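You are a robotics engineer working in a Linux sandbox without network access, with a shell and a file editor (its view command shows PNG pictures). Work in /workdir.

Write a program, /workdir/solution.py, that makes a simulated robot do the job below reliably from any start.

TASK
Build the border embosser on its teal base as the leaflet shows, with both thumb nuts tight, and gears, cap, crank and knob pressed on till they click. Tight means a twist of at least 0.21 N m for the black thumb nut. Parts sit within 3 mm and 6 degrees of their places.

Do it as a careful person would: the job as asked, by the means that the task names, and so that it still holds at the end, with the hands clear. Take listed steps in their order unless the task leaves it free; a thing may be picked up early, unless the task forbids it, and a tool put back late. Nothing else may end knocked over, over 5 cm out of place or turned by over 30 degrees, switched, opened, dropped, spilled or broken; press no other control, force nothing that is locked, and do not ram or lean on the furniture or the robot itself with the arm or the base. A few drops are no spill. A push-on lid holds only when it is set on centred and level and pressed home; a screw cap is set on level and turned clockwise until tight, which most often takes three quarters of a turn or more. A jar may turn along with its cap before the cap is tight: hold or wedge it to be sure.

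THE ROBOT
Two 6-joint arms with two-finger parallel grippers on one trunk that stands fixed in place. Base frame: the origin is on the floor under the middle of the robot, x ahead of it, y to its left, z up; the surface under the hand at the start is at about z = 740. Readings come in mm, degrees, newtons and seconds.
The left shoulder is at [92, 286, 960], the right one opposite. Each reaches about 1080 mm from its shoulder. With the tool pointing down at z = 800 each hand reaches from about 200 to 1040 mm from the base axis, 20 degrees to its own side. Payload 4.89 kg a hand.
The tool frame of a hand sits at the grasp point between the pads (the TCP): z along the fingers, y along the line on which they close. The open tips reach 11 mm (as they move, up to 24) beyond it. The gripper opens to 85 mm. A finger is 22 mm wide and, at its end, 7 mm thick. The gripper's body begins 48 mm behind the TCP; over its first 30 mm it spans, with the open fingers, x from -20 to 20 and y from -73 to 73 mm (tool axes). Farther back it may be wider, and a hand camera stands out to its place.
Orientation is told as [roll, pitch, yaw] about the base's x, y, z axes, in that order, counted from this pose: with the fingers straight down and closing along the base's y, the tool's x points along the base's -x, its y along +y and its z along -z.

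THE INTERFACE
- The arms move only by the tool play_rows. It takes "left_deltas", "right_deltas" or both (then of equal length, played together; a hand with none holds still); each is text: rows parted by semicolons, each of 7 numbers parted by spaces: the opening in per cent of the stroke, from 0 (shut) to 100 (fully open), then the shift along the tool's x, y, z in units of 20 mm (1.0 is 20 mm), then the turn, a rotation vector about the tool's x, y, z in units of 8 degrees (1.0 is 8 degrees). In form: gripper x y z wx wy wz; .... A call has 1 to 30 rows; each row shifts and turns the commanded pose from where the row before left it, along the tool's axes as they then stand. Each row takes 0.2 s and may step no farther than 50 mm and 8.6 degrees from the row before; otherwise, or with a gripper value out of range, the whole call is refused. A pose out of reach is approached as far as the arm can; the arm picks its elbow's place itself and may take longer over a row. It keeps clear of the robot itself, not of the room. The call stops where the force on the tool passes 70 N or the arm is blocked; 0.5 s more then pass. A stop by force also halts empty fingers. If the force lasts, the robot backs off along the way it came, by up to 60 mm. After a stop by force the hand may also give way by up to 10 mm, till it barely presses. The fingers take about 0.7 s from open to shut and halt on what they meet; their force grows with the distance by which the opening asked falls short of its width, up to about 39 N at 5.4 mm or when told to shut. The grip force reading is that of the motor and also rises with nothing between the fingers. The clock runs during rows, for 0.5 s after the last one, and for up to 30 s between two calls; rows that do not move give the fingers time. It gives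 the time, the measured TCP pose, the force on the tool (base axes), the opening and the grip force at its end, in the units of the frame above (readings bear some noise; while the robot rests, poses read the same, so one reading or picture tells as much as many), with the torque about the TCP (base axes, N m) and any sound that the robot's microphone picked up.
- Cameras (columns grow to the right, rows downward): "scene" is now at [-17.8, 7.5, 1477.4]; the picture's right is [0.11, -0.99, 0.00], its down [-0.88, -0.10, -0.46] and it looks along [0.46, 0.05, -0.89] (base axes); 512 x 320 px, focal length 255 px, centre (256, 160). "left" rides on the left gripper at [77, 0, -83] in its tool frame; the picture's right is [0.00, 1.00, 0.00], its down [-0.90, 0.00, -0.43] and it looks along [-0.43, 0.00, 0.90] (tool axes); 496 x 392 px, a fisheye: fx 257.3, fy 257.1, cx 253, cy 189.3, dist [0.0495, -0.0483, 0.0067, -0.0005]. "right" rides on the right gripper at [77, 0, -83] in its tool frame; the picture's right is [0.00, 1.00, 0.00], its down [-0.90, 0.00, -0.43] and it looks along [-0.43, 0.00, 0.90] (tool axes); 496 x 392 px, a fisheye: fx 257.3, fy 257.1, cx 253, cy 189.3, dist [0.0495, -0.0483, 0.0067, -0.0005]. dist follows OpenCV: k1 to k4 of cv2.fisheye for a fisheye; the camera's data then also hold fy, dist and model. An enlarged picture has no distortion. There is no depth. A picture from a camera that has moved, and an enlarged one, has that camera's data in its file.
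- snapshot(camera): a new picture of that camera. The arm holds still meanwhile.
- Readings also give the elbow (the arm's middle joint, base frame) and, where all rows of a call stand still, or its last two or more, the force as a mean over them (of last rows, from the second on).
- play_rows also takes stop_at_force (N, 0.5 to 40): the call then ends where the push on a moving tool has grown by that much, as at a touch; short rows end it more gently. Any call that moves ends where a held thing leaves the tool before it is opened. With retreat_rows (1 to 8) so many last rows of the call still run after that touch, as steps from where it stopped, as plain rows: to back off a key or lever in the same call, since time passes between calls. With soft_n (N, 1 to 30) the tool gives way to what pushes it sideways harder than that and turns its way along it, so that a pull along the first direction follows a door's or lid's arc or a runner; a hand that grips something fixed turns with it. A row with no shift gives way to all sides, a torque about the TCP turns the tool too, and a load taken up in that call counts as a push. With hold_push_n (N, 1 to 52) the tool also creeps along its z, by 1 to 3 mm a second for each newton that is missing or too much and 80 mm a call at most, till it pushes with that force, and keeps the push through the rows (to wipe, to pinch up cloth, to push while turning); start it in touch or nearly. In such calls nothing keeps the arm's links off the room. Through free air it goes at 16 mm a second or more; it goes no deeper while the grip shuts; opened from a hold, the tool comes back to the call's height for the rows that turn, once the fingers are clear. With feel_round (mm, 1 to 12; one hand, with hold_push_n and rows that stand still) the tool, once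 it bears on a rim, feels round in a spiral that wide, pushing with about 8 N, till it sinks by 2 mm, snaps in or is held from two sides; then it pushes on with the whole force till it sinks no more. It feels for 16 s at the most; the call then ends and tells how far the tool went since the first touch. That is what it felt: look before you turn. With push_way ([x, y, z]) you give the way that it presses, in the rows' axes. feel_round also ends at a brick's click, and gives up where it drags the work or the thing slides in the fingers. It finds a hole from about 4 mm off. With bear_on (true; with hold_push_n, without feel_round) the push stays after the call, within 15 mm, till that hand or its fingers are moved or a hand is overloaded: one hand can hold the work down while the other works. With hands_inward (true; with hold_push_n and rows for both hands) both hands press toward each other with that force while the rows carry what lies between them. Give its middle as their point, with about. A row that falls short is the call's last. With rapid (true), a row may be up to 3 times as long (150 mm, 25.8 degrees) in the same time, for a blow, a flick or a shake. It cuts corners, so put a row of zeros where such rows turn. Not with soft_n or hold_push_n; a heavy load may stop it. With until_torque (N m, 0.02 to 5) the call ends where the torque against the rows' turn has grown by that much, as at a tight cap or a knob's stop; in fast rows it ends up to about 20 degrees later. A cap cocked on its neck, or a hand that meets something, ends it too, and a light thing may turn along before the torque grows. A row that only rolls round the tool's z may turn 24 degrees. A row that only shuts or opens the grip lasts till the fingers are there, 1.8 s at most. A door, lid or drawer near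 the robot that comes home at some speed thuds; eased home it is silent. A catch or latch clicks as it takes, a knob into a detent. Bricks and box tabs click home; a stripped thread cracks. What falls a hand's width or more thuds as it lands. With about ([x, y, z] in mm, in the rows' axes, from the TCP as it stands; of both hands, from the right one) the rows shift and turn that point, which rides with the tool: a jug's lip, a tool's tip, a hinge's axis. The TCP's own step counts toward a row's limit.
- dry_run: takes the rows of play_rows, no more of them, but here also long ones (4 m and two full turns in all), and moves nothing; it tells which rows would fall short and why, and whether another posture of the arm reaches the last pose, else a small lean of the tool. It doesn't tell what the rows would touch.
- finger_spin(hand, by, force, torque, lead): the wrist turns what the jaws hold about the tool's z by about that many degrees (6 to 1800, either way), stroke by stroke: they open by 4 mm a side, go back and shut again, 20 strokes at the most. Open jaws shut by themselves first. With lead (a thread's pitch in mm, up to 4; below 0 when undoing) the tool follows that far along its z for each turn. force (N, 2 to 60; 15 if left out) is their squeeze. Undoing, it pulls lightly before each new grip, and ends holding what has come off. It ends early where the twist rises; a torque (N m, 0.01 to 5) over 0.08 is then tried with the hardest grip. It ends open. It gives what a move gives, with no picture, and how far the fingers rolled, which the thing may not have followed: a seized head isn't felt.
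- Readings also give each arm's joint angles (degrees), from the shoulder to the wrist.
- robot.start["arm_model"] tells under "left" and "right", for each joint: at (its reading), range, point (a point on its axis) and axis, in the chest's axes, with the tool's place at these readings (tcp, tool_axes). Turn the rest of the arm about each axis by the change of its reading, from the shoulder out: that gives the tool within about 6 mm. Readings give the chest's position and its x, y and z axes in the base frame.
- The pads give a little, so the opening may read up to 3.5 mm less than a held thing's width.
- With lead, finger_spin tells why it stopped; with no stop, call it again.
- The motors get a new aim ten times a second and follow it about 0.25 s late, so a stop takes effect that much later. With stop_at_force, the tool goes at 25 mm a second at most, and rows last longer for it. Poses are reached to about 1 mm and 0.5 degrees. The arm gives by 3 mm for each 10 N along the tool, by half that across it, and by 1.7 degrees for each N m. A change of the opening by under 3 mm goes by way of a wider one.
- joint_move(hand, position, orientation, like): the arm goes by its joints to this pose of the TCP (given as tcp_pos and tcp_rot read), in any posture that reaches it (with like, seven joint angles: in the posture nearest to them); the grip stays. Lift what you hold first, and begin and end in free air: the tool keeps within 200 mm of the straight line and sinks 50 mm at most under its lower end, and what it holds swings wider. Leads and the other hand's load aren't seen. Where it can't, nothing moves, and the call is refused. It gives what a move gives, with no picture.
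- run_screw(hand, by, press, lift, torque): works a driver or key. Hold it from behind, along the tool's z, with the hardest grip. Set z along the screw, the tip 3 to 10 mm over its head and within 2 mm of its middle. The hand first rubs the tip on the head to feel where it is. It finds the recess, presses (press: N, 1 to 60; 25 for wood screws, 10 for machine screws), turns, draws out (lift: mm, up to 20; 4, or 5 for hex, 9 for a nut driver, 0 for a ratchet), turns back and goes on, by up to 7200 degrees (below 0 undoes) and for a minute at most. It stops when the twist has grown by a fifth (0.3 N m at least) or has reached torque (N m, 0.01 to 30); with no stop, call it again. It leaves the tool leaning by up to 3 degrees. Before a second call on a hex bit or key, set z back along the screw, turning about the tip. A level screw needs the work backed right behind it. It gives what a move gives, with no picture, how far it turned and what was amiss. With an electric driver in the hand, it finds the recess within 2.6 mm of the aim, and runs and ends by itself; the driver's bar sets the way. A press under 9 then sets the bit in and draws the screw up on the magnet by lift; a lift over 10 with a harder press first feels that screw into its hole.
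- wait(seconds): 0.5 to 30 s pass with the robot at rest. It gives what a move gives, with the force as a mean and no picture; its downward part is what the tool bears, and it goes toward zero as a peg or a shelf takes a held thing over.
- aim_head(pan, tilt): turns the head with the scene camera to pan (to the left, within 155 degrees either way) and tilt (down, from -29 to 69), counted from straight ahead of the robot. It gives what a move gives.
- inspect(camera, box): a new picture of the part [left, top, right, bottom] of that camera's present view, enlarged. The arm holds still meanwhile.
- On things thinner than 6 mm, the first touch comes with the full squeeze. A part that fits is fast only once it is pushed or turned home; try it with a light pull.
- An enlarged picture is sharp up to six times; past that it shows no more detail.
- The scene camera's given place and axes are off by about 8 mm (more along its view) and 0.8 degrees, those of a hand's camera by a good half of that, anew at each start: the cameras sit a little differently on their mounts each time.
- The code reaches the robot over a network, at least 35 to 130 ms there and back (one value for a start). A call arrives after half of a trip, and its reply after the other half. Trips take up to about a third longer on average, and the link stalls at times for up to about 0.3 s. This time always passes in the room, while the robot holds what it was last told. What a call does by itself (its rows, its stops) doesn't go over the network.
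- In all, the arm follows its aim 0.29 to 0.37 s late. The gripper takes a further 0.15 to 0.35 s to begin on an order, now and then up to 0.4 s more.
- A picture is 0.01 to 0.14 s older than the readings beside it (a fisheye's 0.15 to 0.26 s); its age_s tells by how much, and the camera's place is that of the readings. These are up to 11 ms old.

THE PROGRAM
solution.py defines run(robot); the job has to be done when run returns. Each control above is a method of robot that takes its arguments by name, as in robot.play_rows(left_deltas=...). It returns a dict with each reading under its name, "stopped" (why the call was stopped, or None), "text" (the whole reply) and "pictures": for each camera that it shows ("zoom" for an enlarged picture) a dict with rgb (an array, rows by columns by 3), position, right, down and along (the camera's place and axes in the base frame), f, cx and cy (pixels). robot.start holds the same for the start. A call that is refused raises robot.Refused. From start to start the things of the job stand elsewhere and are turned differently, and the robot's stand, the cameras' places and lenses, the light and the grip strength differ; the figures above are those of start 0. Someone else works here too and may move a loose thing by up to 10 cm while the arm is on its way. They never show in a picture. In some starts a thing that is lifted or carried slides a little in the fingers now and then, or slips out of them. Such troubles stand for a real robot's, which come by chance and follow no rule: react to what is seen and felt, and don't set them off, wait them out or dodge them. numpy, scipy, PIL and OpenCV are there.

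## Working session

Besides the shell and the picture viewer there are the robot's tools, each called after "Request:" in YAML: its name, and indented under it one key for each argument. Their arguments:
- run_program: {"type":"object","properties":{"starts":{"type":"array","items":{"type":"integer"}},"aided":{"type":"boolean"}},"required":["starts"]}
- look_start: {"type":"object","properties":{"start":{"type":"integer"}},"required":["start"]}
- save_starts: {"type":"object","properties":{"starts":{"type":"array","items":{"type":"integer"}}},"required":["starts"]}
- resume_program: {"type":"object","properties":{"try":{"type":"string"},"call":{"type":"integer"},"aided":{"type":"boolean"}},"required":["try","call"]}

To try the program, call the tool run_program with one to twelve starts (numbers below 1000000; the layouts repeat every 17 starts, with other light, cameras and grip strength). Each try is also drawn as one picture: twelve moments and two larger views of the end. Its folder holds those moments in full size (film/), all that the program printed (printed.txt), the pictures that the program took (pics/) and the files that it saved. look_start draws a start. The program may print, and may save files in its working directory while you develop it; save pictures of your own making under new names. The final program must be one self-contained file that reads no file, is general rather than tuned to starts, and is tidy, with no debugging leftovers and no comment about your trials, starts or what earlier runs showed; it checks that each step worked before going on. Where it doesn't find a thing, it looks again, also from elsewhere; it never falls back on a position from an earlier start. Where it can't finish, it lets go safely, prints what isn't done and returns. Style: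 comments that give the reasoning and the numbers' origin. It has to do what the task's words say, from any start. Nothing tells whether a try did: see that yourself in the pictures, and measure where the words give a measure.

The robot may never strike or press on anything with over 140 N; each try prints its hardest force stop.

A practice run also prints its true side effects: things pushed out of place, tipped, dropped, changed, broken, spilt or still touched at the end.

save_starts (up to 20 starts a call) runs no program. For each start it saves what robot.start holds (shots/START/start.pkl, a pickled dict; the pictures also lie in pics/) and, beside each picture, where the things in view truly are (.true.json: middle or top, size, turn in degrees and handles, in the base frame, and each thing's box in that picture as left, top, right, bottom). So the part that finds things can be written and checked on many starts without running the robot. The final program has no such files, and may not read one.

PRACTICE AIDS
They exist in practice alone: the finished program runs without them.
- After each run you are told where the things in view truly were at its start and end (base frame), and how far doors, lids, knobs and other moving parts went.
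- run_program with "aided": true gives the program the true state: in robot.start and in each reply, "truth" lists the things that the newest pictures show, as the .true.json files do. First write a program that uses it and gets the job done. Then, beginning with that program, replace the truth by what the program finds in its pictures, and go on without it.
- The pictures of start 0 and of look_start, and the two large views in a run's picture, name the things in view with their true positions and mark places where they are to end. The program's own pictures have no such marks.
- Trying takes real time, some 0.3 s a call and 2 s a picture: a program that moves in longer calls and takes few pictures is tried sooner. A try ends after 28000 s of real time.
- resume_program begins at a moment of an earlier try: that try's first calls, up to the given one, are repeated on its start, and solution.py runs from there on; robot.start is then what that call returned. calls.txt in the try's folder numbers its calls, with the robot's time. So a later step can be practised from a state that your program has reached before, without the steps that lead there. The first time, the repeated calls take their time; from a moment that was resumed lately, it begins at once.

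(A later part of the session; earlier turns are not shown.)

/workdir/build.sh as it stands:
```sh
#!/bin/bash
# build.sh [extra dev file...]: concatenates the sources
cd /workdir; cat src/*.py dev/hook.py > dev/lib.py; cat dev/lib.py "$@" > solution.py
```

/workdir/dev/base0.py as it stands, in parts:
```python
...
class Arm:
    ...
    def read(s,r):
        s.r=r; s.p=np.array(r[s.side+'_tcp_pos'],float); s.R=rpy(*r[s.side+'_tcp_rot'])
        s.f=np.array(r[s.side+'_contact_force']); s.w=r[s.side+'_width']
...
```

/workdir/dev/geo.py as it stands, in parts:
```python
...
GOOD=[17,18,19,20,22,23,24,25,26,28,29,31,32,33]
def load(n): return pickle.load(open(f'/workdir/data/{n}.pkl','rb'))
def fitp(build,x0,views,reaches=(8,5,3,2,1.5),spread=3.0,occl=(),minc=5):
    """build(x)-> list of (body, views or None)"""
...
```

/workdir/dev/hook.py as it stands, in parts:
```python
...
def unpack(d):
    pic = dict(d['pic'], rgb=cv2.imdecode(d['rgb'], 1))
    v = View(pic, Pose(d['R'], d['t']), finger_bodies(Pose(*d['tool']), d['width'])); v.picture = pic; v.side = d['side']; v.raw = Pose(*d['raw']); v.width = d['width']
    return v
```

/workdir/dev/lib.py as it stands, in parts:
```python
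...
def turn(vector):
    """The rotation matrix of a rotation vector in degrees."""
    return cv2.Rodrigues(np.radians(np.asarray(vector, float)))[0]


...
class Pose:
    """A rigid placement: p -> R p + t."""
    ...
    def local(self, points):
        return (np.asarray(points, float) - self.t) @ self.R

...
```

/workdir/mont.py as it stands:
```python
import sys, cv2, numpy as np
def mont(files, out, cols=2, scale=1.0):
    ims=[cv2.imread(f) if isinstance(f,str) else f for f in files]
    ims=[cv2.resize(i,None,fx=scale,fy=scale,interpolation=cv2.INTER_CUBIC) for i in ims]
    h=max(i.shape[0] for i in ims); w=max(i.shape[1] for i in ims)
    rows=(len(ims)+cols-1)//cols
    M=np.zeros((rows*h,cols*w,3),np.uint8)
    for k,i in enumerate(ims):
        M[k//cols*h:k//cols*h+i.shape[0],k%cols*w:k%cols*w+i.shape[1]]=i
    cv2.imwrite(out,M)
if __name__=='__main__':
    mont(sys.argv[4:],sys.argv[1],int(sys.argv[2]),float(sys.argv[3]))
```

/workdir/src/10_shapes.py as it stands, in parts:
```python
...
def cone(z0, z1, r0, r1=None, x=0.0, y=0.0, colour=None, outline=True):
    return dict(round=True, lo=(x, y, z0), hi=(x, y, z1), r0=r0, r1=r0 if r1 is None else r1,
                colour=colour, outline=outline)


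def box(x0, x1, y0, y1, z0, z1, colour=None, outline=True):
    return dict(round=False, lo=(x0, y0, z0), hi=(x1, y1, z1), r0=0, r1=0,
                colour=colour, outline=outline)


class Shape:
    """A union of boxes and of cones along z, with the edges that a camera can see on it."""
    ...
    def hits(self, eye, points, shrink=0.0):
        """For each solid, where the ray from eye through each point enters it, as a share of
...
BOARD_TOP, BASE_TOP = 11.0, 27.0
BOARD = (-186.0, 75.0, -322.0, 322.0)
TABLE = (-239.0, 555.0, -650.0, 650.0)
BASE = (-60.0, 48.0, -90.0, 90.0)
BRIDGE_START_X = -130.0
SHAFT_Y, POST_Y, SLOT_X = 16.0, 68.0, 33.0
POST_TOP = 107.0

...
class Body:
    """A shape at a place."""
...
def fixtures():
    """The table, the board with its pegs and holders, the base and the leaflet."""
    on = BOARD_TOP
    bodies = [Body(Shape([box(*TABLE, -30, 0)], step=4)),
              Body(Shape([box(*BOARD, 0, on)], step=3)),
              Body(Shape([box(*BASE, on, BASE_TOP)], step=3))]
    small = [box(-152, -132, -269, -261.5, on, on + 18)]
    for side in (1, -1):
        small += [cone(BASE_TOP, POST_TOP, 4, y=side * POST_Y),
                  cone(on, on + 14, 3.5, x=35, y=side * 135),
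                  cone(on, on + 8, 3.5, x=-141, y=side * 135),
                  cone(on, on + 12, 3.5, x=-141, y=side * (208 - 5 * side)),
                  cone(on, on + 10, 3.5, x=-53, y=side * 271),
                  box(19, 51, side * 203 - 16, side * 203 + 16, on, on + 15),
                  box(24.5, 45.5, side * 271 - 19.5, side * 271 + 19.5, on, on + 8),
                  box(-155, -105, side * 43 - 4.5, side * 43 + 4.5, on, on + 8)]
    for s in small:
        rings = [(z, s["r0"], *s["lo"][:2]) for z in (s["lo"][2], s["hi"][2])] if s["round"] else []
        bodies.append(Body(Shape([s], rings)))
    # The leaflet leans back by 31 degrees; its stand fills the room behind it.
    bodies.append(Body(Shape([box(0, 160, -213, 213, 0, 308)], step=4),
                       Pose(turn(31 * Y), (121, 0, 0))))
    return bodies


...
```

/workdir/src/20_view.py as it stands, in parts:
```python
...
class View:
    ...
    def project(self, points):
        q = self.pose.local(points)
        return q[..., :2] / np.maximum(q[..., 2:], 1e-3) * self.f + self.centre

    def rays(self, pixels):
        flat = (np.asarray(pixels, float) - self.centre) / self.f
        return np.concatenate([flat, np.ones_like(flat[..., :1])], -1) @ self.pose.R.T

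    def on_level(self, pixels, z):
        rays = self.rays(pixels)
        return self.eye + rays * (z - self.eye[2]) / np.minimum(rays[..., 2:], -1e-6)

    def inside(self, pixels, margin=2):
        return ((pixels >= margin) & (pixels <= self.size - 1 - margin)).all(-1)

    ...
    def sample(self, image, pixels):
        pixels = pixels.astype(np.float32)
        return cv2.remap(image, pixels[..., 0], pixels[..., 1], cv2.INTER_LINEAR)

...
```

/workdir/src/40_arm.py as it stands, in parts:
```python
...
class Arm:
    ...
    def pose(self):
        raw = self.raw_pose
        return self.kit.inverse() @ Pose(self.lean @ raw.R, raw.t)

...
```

View /workdir/tmp/s.png

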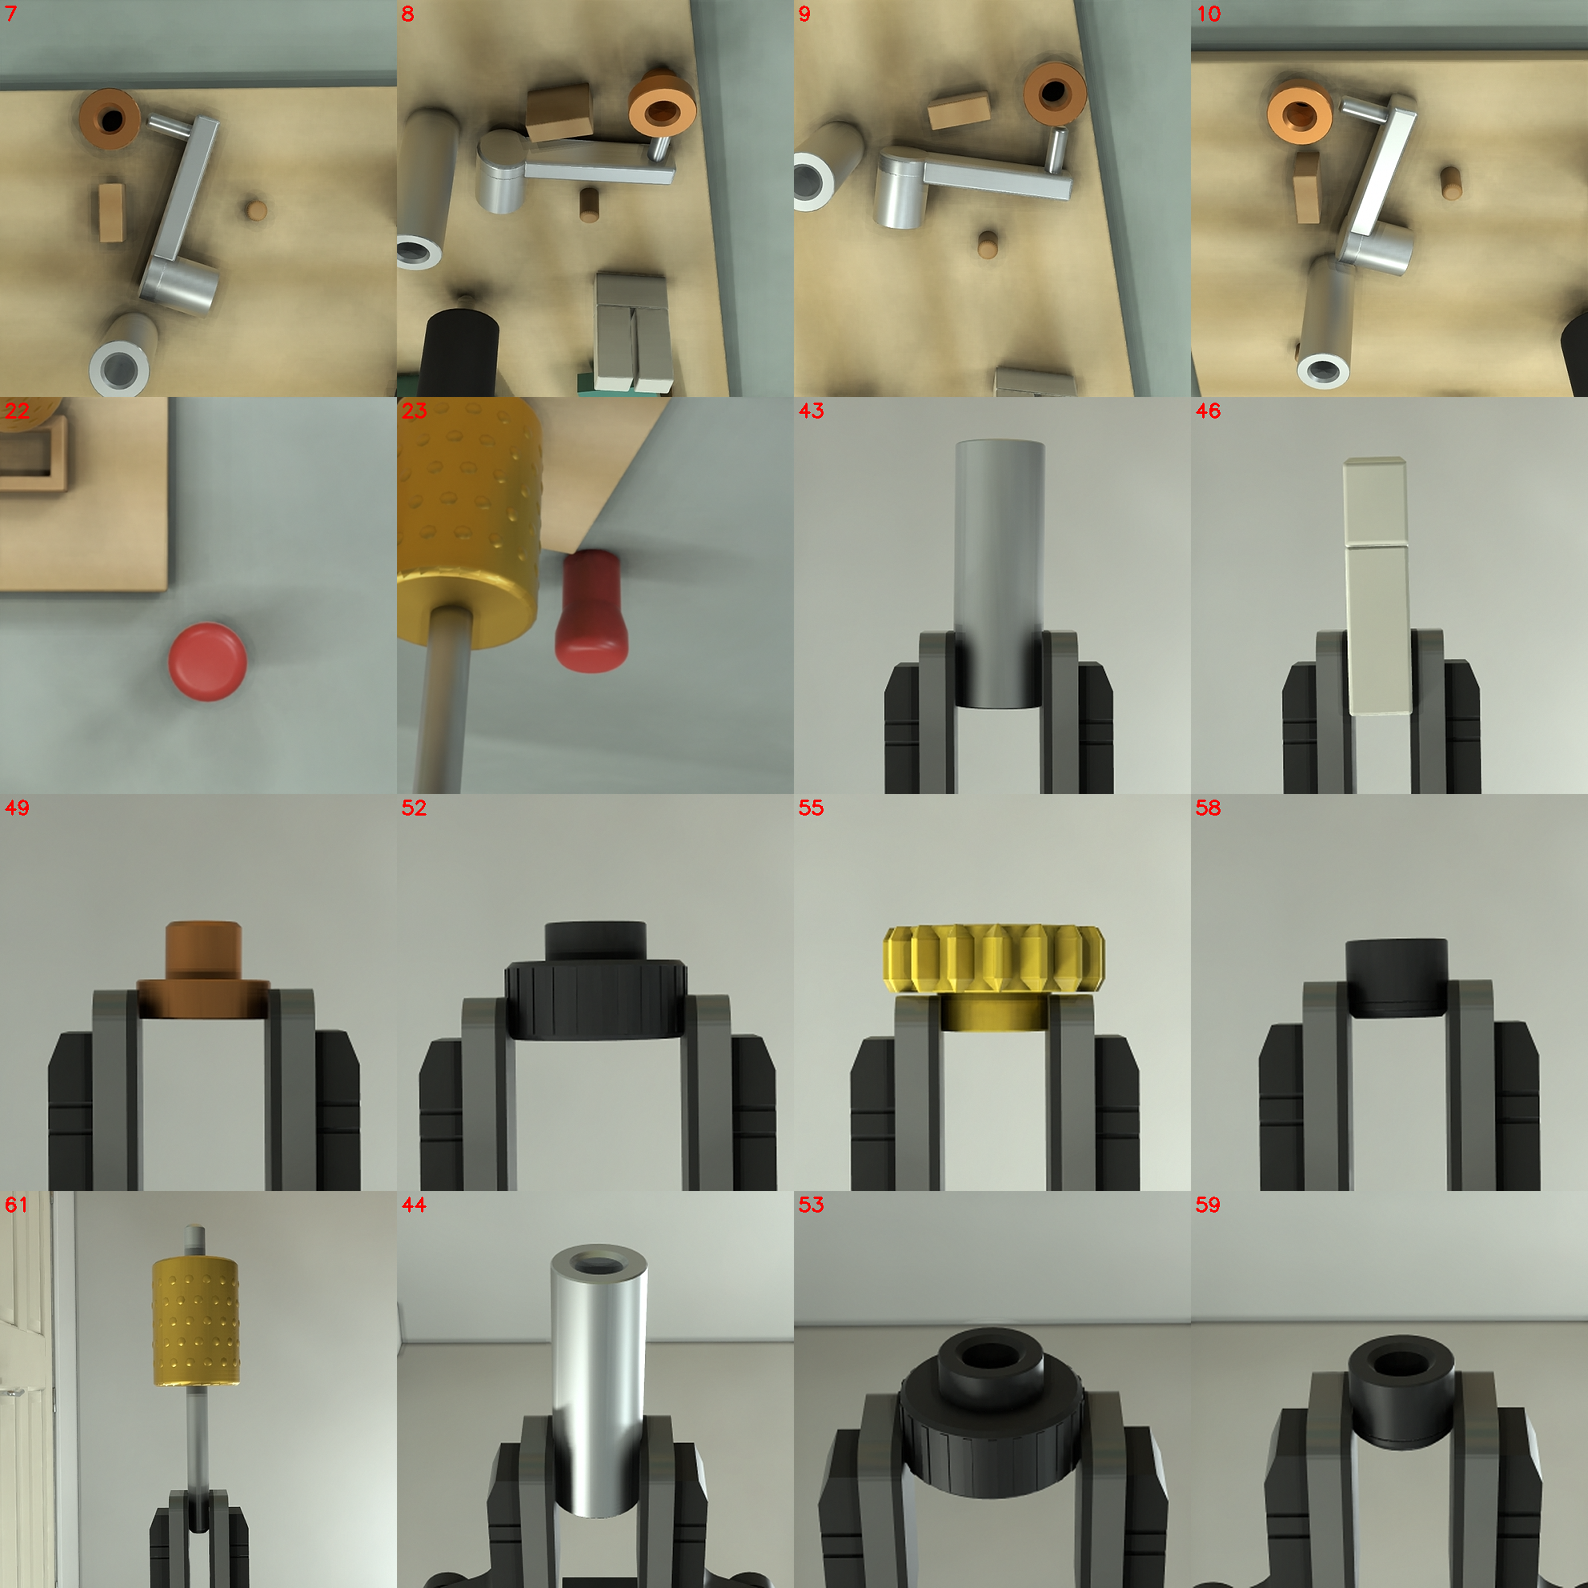

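```bash
cd /workdir && cat > dev/t11.py <<'E'
from geo import *
def bg(v):
    px=np.stack(np.meshgrid(np.arange(4,496,8.),np.arange(4,496,8.)),-1); out=[]
    def ins(p,r): return (p[...,0]>r[0]+8)&(p[...,0]<r[1]-8)&(p[...,1]>r[2]+8)&(p[...,1]<r[3]-8)
    b=ins(v.on_level(px,27),BASE); w=ins(v.on_level(px,11),BOARD)&~ins(v.on_level(px,27),(-170,70,-120,120)); t=ins(v.on_level(px,0),(-244,115,-640,640))&~ins(v.on_level(px,11),np.array(BOARD)+[-20,20,-20,20])
    c=v.sample(v.tone,px)
    return [np.median(c[m],0) if m.sum()>150 else np.full(3,np.nan) for m in (b,w,t)]
import warnings; warnings.simplefilter('ignore')
for n in GOOD[:10]:
    D=load(n)
    for side in ('left','right'):
        C=np.log(np.array([bg(unpack(d)) for d in D['calib'][side]+D['survey'] if d['side']==side]))
        F=np.stack([C[...,0]-C[...,1],C[...,2]-C[...,1],C[...,1]],-1)
        m=np.nanmean(F,0); s=np.nanstd(F,0)
        print(n,side[0],'teal',m[0],s[0],'wood',m[1],s[1],'table',m[2],s[2])
E
python3 dev/t11.py | tr -s ' '
```

```text
17 l teal [-0.43 -0.13 4.98] [0.04 0.01 0.03] wood [ 0.16 -0.3 5.13] [0.01 0.01 0.04] table [-0.02 -0.07 5.03] [0.01 0.01 0.1 ]
17 r teal [-0.41 -0.04 4.94] [0.04 0.01 0.05] wood [ 0.17 -0.22 5.07] [0. 0.01 0.06] table [-0.01 0. 4.94] [0. 0. 0.16]
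18 l teal [-0.46 -0.11 4.88] [0.04 0.01 0.04] wood [ 0.15 -0.29 5.04] [0.01 0.01 0.04] table [-0.04 -0.05 4.99] [0.01 0.01 0.08]
18 r teal [-0.42 -0.12 4.98] [0.04 0.01 0.04] wood [ 0.17 -0.29 5.1 ] [0.01 0.01 0.06] table [-0.01 -0.06 5.05] [0. 0. 0.09]
19 l teal [-0.43 -0.11 5.06] [0.04 0.01 0.05] wood [ 0.16 -0.29 5.19] [0. 0.01 0.05] table [-0.01 -0.06 5.15] [0.01 0.01 0.1 ]
19 r teal [-0.45 -0.11 5.08] [0.04 0.01 0.07] wood [ 0.13 -0.28 5.22] [0. 0.01 0.05] table [-0.05 -0.06 5.15] [0.01 0. 0.11]
20 l teal [-0.45 -0.12 5.05] [0.04 0. 0.03] wood [ 0.14 -0.29 5.19] [0. 0.01 0.05] table [-0.04 -0.07 5.15] [0. 0.01 0.09]
20 r teal [-0.65 0.01 4.99] [0.04 0. 0.05] wood [-0.05 -0.17 5.07] [0.01 0.01 0.06] table [-0.23 0.06 5.02] [0.01 0.01 0.12]
22 l teal [-0.34 -0.2 5.1 ] [0.04 0.01 0.06] wood [ 0.24 -0.39 5.2 ] [0.01 0.01 0.05] table [ 0.06 -0.15 5.14] [0.01 0.01 0.14]
22 r teal [-0.43 -0.14 5.1 ] [0.04 0.01 0.05] wood [ 0.14 -0.34 5.19] [0.01 0.03 0.07] table [-0.04 -0.1 5.11] [0.01 0.01 0.15]
23 l teal [-0.43 -0.12 5.04] [0.04 0.01 0.06] wood [ 0.16 -0.29 5.15] [0.01 0.01 0.07] table [-0.02 -0.06 5.11] [0.01 0.01 0.09]
23 r teal [-0.42 -0.13 4.98] [0.04 0.01 0.05] wood [ 0.16 -0.31 5.07] [0.01 0.01 0.03] table [-0.03 -0.09 5.03] [0.01 0.01 0.07]
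24 l teal [-0.43 -0.11 5.02] [0.04 0.01 0.05] wood [ 0.15 -0.28 5.17] [0. 0.01 0.05] table [-0.03 -0.05 5.13] [0.01 0.01 0.11]
24 r teal [-0.38 -0.12 4.93] [0.04 0.01 0.05] wood [ 0.19 -0.29 5.06] [0.01 0.01 0.04] table [ 0.01 -0.07 4.98] [0.01 0. 0.09]
25 l teal [-0.47 -0.12 4.97] [0.04 0.01 0.02] wood [ 0.13 -0.3 5.1 ] [0. 0.01 0.03] table [-0.05 -0.06 5.08] [0.01 0.01 0.05]
25 r teal [-0.47 -0.12 5.02] [0.03 0. 0.03] wood [ 0.12 -0.3 5.16] [0.01 0.01 0.04] table [-0.06 -0.07 5.08] [0.01 0. 0.1 ]
26 l teal [-0.45 -0.14 5.02] [0.04 0.01 0.04] wood [ 0.15 -0.31 5.15] [0. 0.01 0.05] table [-0.03 -0.08 5.1 ] [0. 0.01 0.05]
26 r teal [-0.42 -0.13 5.02] [0.04 0.01 0.06] wood [ 0.16 -0.3 5.12] [0.01 0.01 0.07] table [-0.02 -0.08 5.06] [0.01 0. 0.1 ]
28 l teal [-0.4 -0.16 5.04] [0.04 0.01 0.04] wood [ 0.19 -0.33 5.16] [0. 0. 0.05] table [ 0.01 -0.11 5.12] [0. 0.01 0.15]
28 r teal [-0.39 -0.13 5.13] [0.04 0.01 0.04] wood [ 0.17 -0.31 5.21] [0.01 0.01 0.07] table [-0.01 -0.09 5.14] [0. 0.01 0.18]
```

```bash
cd /workdir && cat > dev/t12.py <<'E'
from geo import *
def tr(a,R=None): return Pose(R,a)
def S(sol,rings=()): return Shape(sol,rings,step=1.0)
K={
'bronze bush':(lambda p:S([cone(0,9,p[0]),cone(9,p[2],p[1])],[(9,p[1]),(p[2],p[1]),(p[2],p[3]),(0.4,p[0])]),[5.85,10.4,15,5.4]),
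'black thumb nut':(lambda p:S([cone(0,6,7.9),cone(6,p[1],p[0])],[(6.5,p[0]),(p[1],p[2]),(p[1],p[3])]),[14.1,18,13.6,4.4]),
'orange gear':(lambda p:S([cone(0,10,14,outline=False),cone(10,p[1],p[0])],[(10,p[0]),(p[1],p[0]),(p[1],p[2])]),[8.7,16,4.2]),
'yellow gear':(lambda p:S([cone(0,10,14,outline=False),cone(10,p[1],p[0])],[(10,p[0]),(p[1],p[0]),(p[1],p[2])]),[8.7,16,4.2]),
'black spindle cap':(lambda p:S([cone(0,p[1],p[0])],[(0,p[0]),(p[1],p[2])]),[7.9,12,7.5]),
'spacer tube':(lambda p:S([cone(0,p[1],p[0])],[(0,p[0]),(p[1],p[0]),(p[1],p[2])]),[8.9,52,5.5]),
'brass pattern roller':(lambda p:S([cone(0,13,p[0]),cone(13,p[2],p[1]),cone(p[2],p[3],p[0])],[(13,p[1]),(p[2],p[1]),(p[2],p[0]),(p[3],p[4])]),[3.8,15.3,58,111,3.2]),
'black pressure roller':(lambda p:S([cone(0,13,p[0]),cone(13,p[2],p[1]),cone(p[2],p[3],p[0])],[(13,p[1]),(p[2],p[1]),(p[2],p[0]),(p[3],p[4])]),[3.8,15.3,58,102,3.2]),
'white strip guide':(lambda p:S([box(-p[0],p[0],-p[1],p[1],0,16),box(-p[0],-p[3],-p[1],p[1],16,p[2]),box(p[3],p[0],-p[1],p[1],16,p[2])]),[15,6,49,1.3]),
}
DS={n:load(n) for n in GOOD}
VS={n:[unpack(d) for d in D['survey']] for n,D in DS.items()}
for name,(mk,p0) in K.items():
    inst=[]
    for n,D in DS.items():
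        for t,vs in D['close']:
            if t['name']==name and t['tilt']==0 and vs:
                c=Pose(*D['left'][:2]).local(t['centre']); z=11 if c[2]-t['size'][2]/2>5 else 0
                inst.append((c[:2],z,t['yaw'],[unpack(d) for d in vs]+[v for v in VS[n] if v.inside(v.project(c),30) and v.side==vs[0]['side']]))
    if len(inst)<3:
        for n,D in DS.items():
            for t in D['truth']:
                if t['name']==name and t['tilt']==0 and len(inst)<6:
                    c=Pose(*D['left'][:2]).local(t['centre']); z=11 if c[2]-t['size'][2]/2>5 else 0
                    inst.append((c[:2],z,t['yaw'],[v for v in VS[n] if v.inside(v.project(c),30)]))
    inst=inst[:6]; m=len(p0)
    def build(x):
        sh=mk(x[:m]); return [(Body(sh,Pose(turn(x[m+3*i+2]*Z),(x[m+3*i],x[m+3*i+1],z))),vs) for i,(c,z,yaw,vs) in enumerate(inst)]
    x0=np.r_[p0,np.concatenate([[*c,yaw] for c,z,yaw,vs in inst])]
    x,r=fitp(build,x0,None,(4,3,2,1.5,1.5),1.0); print(name,len(inst),x[:m],round(r,2),'moved',abs(x-x0)[m:].max().round(1))
# post and bridge
views=[unpack(d) for n in (17,19,25,31) for s in ('left','right') for d in DS[n]['calib'][s]]+[v for n in (17,19,25,31) for v in VS[n]]
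def posts(p): return [(Body(S([cone(27,p[1]-1,p[2],y=s*p[0])],[(27,p[2],0,s*p[0]),(p[1],p[3],0,s*p[0])])),None) for s in (1,-1)]
print('post',fitp(posts,[68,101,4,3],views,(8,5,3,2,1.5,1.5)))
def br(p): return [(Body(S([box(-p[0],p[0],-p[1],p[1],0,10)],[(10,p[2],0,s*16) for s in (1,-1)]+[(10,p[3],0,s*p[4]) for s in (1,-1)]),Pose(None,(p[5],0,p[6]))),None)]
print('bridge',fitp(br,[19,86,6.2,4.5,68,-130,19],views,(5,3,2,1.5,1.5)))
E
python3 dev/t12.py
```

```text
bronze bush 6 [ 5.87 10.28 15.21  5.42] 0.38 moved 0.8
black thumb nut 5 [14.12 18.65 13.53  4.18] 0.44 moved 0.5
orange gear 6 [ 8.85 15.46  4.25] 0.27 moved 0.6
yellow gear 6 [ 8.84 15.55  4.2 ] 0.23 moved 0.7
black spindle cap 6 [ 7.94 10.52  7.93] 0.18 moved 1.0
spacer tube 5 [ 8.8  52.02  5.39] 0.47 moved 0.5
brass pattern roller 6 [  3.84  15.35  57.91 111.09   3.01] 0.57 moved 0.5
black pressure roller 3 [  3.91  15.47  57.31 101.39   3.03] 0.46 moved 0.5
white strip guide 6 [14.87  5.93 48.5   1.25] 0.43 moved 0.8
post (array([ 70.02, 101.04,   3.94,   3.11]), np.float64(0.27673000139876835))
bridge (array([  18.99,   85.97,    6.15,    4.54,   69.99, -129.95,   19.05]), np.float64(0.2268295308249763))
```

```bash
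cd /workdir && python3 - <<'E'
p='src/10_shapes.py'; s=open(p).read()
s=s.replace('BOARD = (-186.0, 75.0, -322.0, 322.0)','BOARD = (-185.0, 75.0, -320.0, 320.0)').replace('TABLE = (-239.0','TABLE = (-244.0')
s=s.replace('16.0, 68.0, 33.0','16.0, 70.0, 33.0').replace('POST_TOP = 107.0','POST_TOP = 101.0')
a=s.index('    small = [box(-152'); b=s.index('    for s in small:')
s=s[:a]+'''    small = [box(-151, -131, -271, -263.5, on, 31)]
    for side in (1, -1):
        small += [cone(BASE_TOP, POST_TOP, 4, y=side * POST_Y),
                  cone(on, 27, 3.4, x=35.2, y=side * 135.4),
                  cone(on, 18.5, 3.4, x=-141.2, y=side * 135.4),
                  cone(on, 18, 3.4, x=-141.2, y=side * 208.7 - 5.7),
                  cone(on, 19, 3, x=-53, y=side * 271.5),
                  box(19.2, 51.2, side * 203.3 - 16, side * 203.3 + 16, on, 27),
                  box(24.6, 45.8, side * 271.5 - 20, side * 271.5 + 20, on, 19),
                  box(-155, -105, side * 43.8 - 5, side * 43.8 + 5, on, 19)]
'''+s[b:]
open(p,'w').write(s)
E
cat > src/15_kinds.py <<'E'
class Kind:
    """A sort of part. Its origin is the middle of its underside as it sits in the embosser.

    rests: the turns from upright in which it can lie on a level surface.
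    period: the turn about z after which it looks the same; 0 if it is round.
    grips: where the pads can hold it, as (closing axis or None if round, width, x and z ranges).
    """

    def __init__(self, name, count, shape, rests, grips, period=0, reversible=False):
        self.name, self.count, self.shape, self.grips = name, count, shape, grips
        self.period, self.reversible = period, reversible
        self.rests = [turn(r if np.ndim(r) else r * Y) for r in rests]


def roller(name, colour, length):
    shape = Shape([cone(0, 13, 3.85), cone(13, 57.8, 15.4, colour=colour), cone(57.8, length, 3.85)],
                  [(0.4, 3.6), (13.3, 15.3), (57.6, 15.2), (57.8, 3.85), (length - 0.3, 3.4)], "steel")
    return Kind(name, 1, shape, (0, 90), [(None, 7.7, (0, 0), (59, length - 1))])


def gear(colour):
    # The solid reaches to the teeth's tips; the rings follow their roots, the hub and the bore.
    shape = Shape([cone(1.5, 8.5, 17.6, outline=False), cone(0, 10, 14.3, outline=False),
                   cone(10, 15.7, 8.8)],
                  [(0, 14.3), (10, 14.3), (10, 8.8), (15.6, 8.8), (15.7, 4.2), (0, 5.2)], colour)
    return Kind(f"{colour} gear", 1, shape, (0, 180, 90, 147),
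                [(None, 17.6, (0, 0), (10, 15.7)), (None, 34.6, (0, 0), (2, 8))])


BUSH = Kind("bush", 4, Shape(
    [cone(0, 9, 5.85), cone(9, 15, 10.35)],
    [(0, 4.6), (0.5, 5.8), (9, 5.85), (9, 10.35), (15, 10.3), (15, 5.42)], "bronze"),
    (0, 180, 63, 90), [(None, 20.7, (0, 0), (9, 15)), (None, 11.7, (0, 0), (1, 9))])
GUIDE = Kind("guide", 2, Shape(
    [box(-14.9, 14.9, -5.92, 5.92, 0, 16), box(-14.9, -1.25, -5.92, 5.92, 16, 48.7),
     box(1.25, 14.9, -5.92, 5.92, 16, 48.7)], (), "white"),
    (0, 180, 90, 90 * X), [(Y, 11.9, (-14, 14), (1, 48)), (X, 29.8, (-5, 5), (1, 48))], 180)
BRASS_ROLLER = roller("brass roller", "brass", 111)
BLACK_ROLLER = roller("black roller", "black", 101.6)
SPACER = Kind("spacer", 2, Shape(
    [cone(0, 52, 8.8)], [(0, 8.8), (0, 5.4), (52, 8.8), (52, 5.4)], "steel"),
    (0, 90), [(None, 17.6, (0, 0), (1, 51))], reversible=True)
BRIDGE = Kind("bridge", 1, Shape(
    [box(-19, 19, -86, 86, 0, 10)],
    [(10, r, 0, side * y) for r, y in ((6.17, SHAFT_Y), (4.54, POST_Y)) for side in (1, -1)], "teal"),
    (0,), [(X, 38, (-12, 12), (0.5, 9.5))], 180)
NUT = Kind("thumb nut", 2, Shape(
    [cone(0, 6, 7.9), cone(6, 18.3, 14.1)],
    [(0, 7.8), (0, 5.2), (6, 7.9), (6.4, 14), (18, 13.8), (18.3, 4.2)], "black"),
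    (0, 180, 90, 44), [(None, 28.2, (0, 0), (6.5, 17.8))])
ORANGE_GEAR, YELLOW_GEAR = gear("orange"), gear("yellow")
CAP = Kind("cap", 1, Shape(
    [cone(0, 11.6, 7.9)], [(0, 7.9), (0, 4.6), (11.2, 7.75)], "black"),
    (0, 180, 90), [(None, 15.8, (0, 0), (0.5, 11))])
PIN_X = 52.5
CRANK = Kind("crank", 1, Shape(
    [cone(0, 25, 9), box(7, 58.5, -6, 6, 18, 25), cone(25, 41, 3, x=PIN_X)],
    [(0, 9), (0, 4.8), (25, 9), (25, 3, PIN_X, 0), (40.7, 2.7, PIN_X, 0)], "steel"),
    (0, 20, 93 * X, -93 * X, 162), [(None, 18, (0, 0), (1, 24)), (Y, 12, (12, 56), (18.5, 24.5))], 360)
KNOB = Kind("knob", 1, Shape(
    [cone(0, 18, 8), cone(18, 27, 8, 10.4), cone(27, 32, 10.4, 10.1), cone(32, 35, 10.1, 8.2)],
    [(0, 8), (0, 4), (33, 9.7)], "red"),
    (0, 180, 85), [(None, 20.8, (0, 0), (25, 32)), (None, 16, (0, 0), (1, 17))])
KINDS = [BUSH, GUIDE, BRASS_ROLLER, BLACK_ROLLER, SPACER, BRIDGE, NUT, ORANGE_GEAR, YELLOW_GEAR,
         CAP, CRANK, KNOB]


E
./build.sh; cat > dev/t13.py <<'E'
from geo import *
NAMES={'bronze bush':BUSH,'black thumb nut':NUT,'orange gear':ORANGE_GEAR,'yellow gear':YELLOW_GEAR,'black spindle cap':CAP,'spacer tube':SPACER,'brass pattern roller':BRASS_ROLLER,'black pressure roller':BLACK_ROLLER,'white strip guide':GUIDE}
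def ins(p,r,m=8): return (p[...,0]>r[0]+m)&(p[...,0]<r[1]-m)&(p[...,1]>r[2]+m)&(p[...,1]<r[3]-m)
px=np.stack(np.meshgrid(np.arange(4,496,4.),np.arange(4,496,4.)),-1).reshape(-1,2)
S={}; sizes={}
for n in GOOD:
    D=load(n); gain={}
    for side in ('left','right'):
        c=[]
        for v in map(unpack,D['calib'][side]):
            w=ins(v.on_level(px,11),BOARD)&~ins(v.on_level(px,27),(-170,70,-120,120)); c.append(v.sample(v.tone,px[None])[0][w])
        gain[side]=np.array([196,167,125])/np.median(np.concatenate(c),0)
    bodies=[]
    for t in D['truth']:
        sizes[t['name']]=t['size']
        if t['name'] in NAMES and t['tilt']==0:
            k=NAMES[t['name']]; c=Pose(*D['left'][:2]).local(t['centre']); z=11 if c[2]-t['size'][2]/2>5 else 0
            bodies.append(Body(k.shape,Pose(turn(t['yaw']*Z),(c[0],c[1],z))))
    for v in map(unpack,D['survey']):
        col=v.sample(v.tone,px[None])[0]*gain[v.side]; P=v.eye+v.rays(px)*1000; free=np.ones(len(px),bool)
        for b in bodies:
            if not v.inside(v.project(b.centre),0): continue
            h=b.shape.hits(b.pose.local(v.eye),b.pose.local(P),1.0); m=np.isfinite(h.min(1)); free&=~np.isfinite(b.shape.hits(b.pose.local(v.eye),b.pose.local(P),-2).min(1))
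            for i,cn in enumerate(b.shape.colours): S.setdefault(cn,[]).append(col[m&(h.argmin(1)==i)])
        r=np.random.rand(len(px))<.03
        S.setdefault('teal',[]).append(col[free&r&ins(v.on_level(px,27),BASE)])
        S.setdefault('wood',[]).append(col[free&r&ins(v.on_level(px,11),BOARD,3)&~ins(v.on_level(px,27),(-170,70,-120,120))])
        S.setdefault('table',[]).append(col[free&r&ins(v.on_level(px,0),(-244,115,-640,640),3)&~ins(v.on_level(px,11),BOARD,-8)])
print(sizes)
im=np.full((800,1600,3),255,np.uint8)
for k,c in S.items():
    c=np.concatenate(c); L=np.log(c+10); F=np.stack([L[:,0]-L[:,1],L[:,1]-L[:,2],L.mean(1)],1)
    print(k,len(c),np.percentile(F,[5,25,50,75,95],axis=0).T.round(2).tolist())
    for f,cc in list(zip(F,c))[::max(1,len(c)//1500)]:
        cc=tuple(map(int,np.clip(cc[::-1],0,230)))
        cv2.circle(im,(int(300+f[0]*450),int(700-f[1]*450)),1,cc,-1); cv2.circle(im,(int(1000+(f[0]+f[1])*300),int(780-(f[2]-2.6)*250)),1,cc,-1)
cv2.imwrite('tmp/s.png',im)
E
python3 dev/t13.py
```

```text
{'bronze bush': [21.0, 20.0, 15.0], 'brass pattern roller': [31.0, 31.0, 111.0], 'black pressure roller': [31.0, 31.0, 102.0], 'white strip guide': [30.0, 12.0, 49.0], 'spacer tube': [18.0, 17.0, 52.0], 'teal bridge plate': [172.0, 38.0, 10.0], 'black thumb nut': [28.0, 28.0, 18.0], 'orange gear': [35.0, 35.0, 16.0], 'yellow gear': [35.0, 35.0, 16.0], 'silver crank': [67.0, 18.0, 41.0], 'black spindle cap': [16.0, 16.0, 12.0]}
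bronze 7396 [[0.3, 0.39, 0.42, 0.44, 0.59], [0.3, 0.48, 0.51, 0.53, 0.72], [3.15, 4.12, 4.46, 4.7, 4.98]]
yellow 6397 [[0.11, 0.15, 0.16, 0.18, 0.23], [0.48, 0.74, 0.84, 0.94, 1.2], [3.98, 4.57, 4.83, 4.98, 5.12]]
teal 5615 [[-0.48, -0.44, -0.41, -0.36, -0.28], [0.09, 0.1, 0.11, 0.12, 0.13], [4.25, 4.79, 4.86, 4.92, 5.0]]
wood 24342 [[0.13, 0.14, 0.15, 0.16, 0.18], [0.22, 0.24, 0.26, 0.29, 0.32], [4.82, 5.04, 5.11, 5.18, 5.26]]
table 28799 [[-0.03, -0.03, -0.02, -0.02, -0.01], [0.04, 0.05, 0.06, 0.07, 0.08], [4.76, 4.94, 5.02, 5.09, 5.18]]
steel 7633 [[-0.02, 0.02, 0.05, 0.14, 0.18], [0.0, 0.03, 0.1, 0.25, 0.35], [4.02, 4.55, 4.73, 4.9, 5.37]]
brass 6505 [[0.13, 0.2, 0.23, 0.26, 0.35], [0.43, 0.7, 0.8, 0.84, 0.97], [4.34, 4.48, 4.63, 4.86, 5.16]]
white 7694 [[0.02, 0.03, 0.04, 0.07, 0.1], [0.04, 0.06, 0.09, 0.13, 0.17], [4.59, 4.92, 5.16, 5.37, 5.48]]
black 14797 [[-0.0, 0.02, 0.03, 0.04, 0.09], [-0.02, -0.0, 0.01, 0.04, 0.11], [3.56, 3.93, 4.1, 4.27, 4.46]]
orange 5176 [[0.27, 0.48, 0.52, 0.56, 0.65], [0.28, 0.54, 0.63, 0.7, 0.86], [3.67, 4.3, 4.56, 4.73, 4.88]]
```

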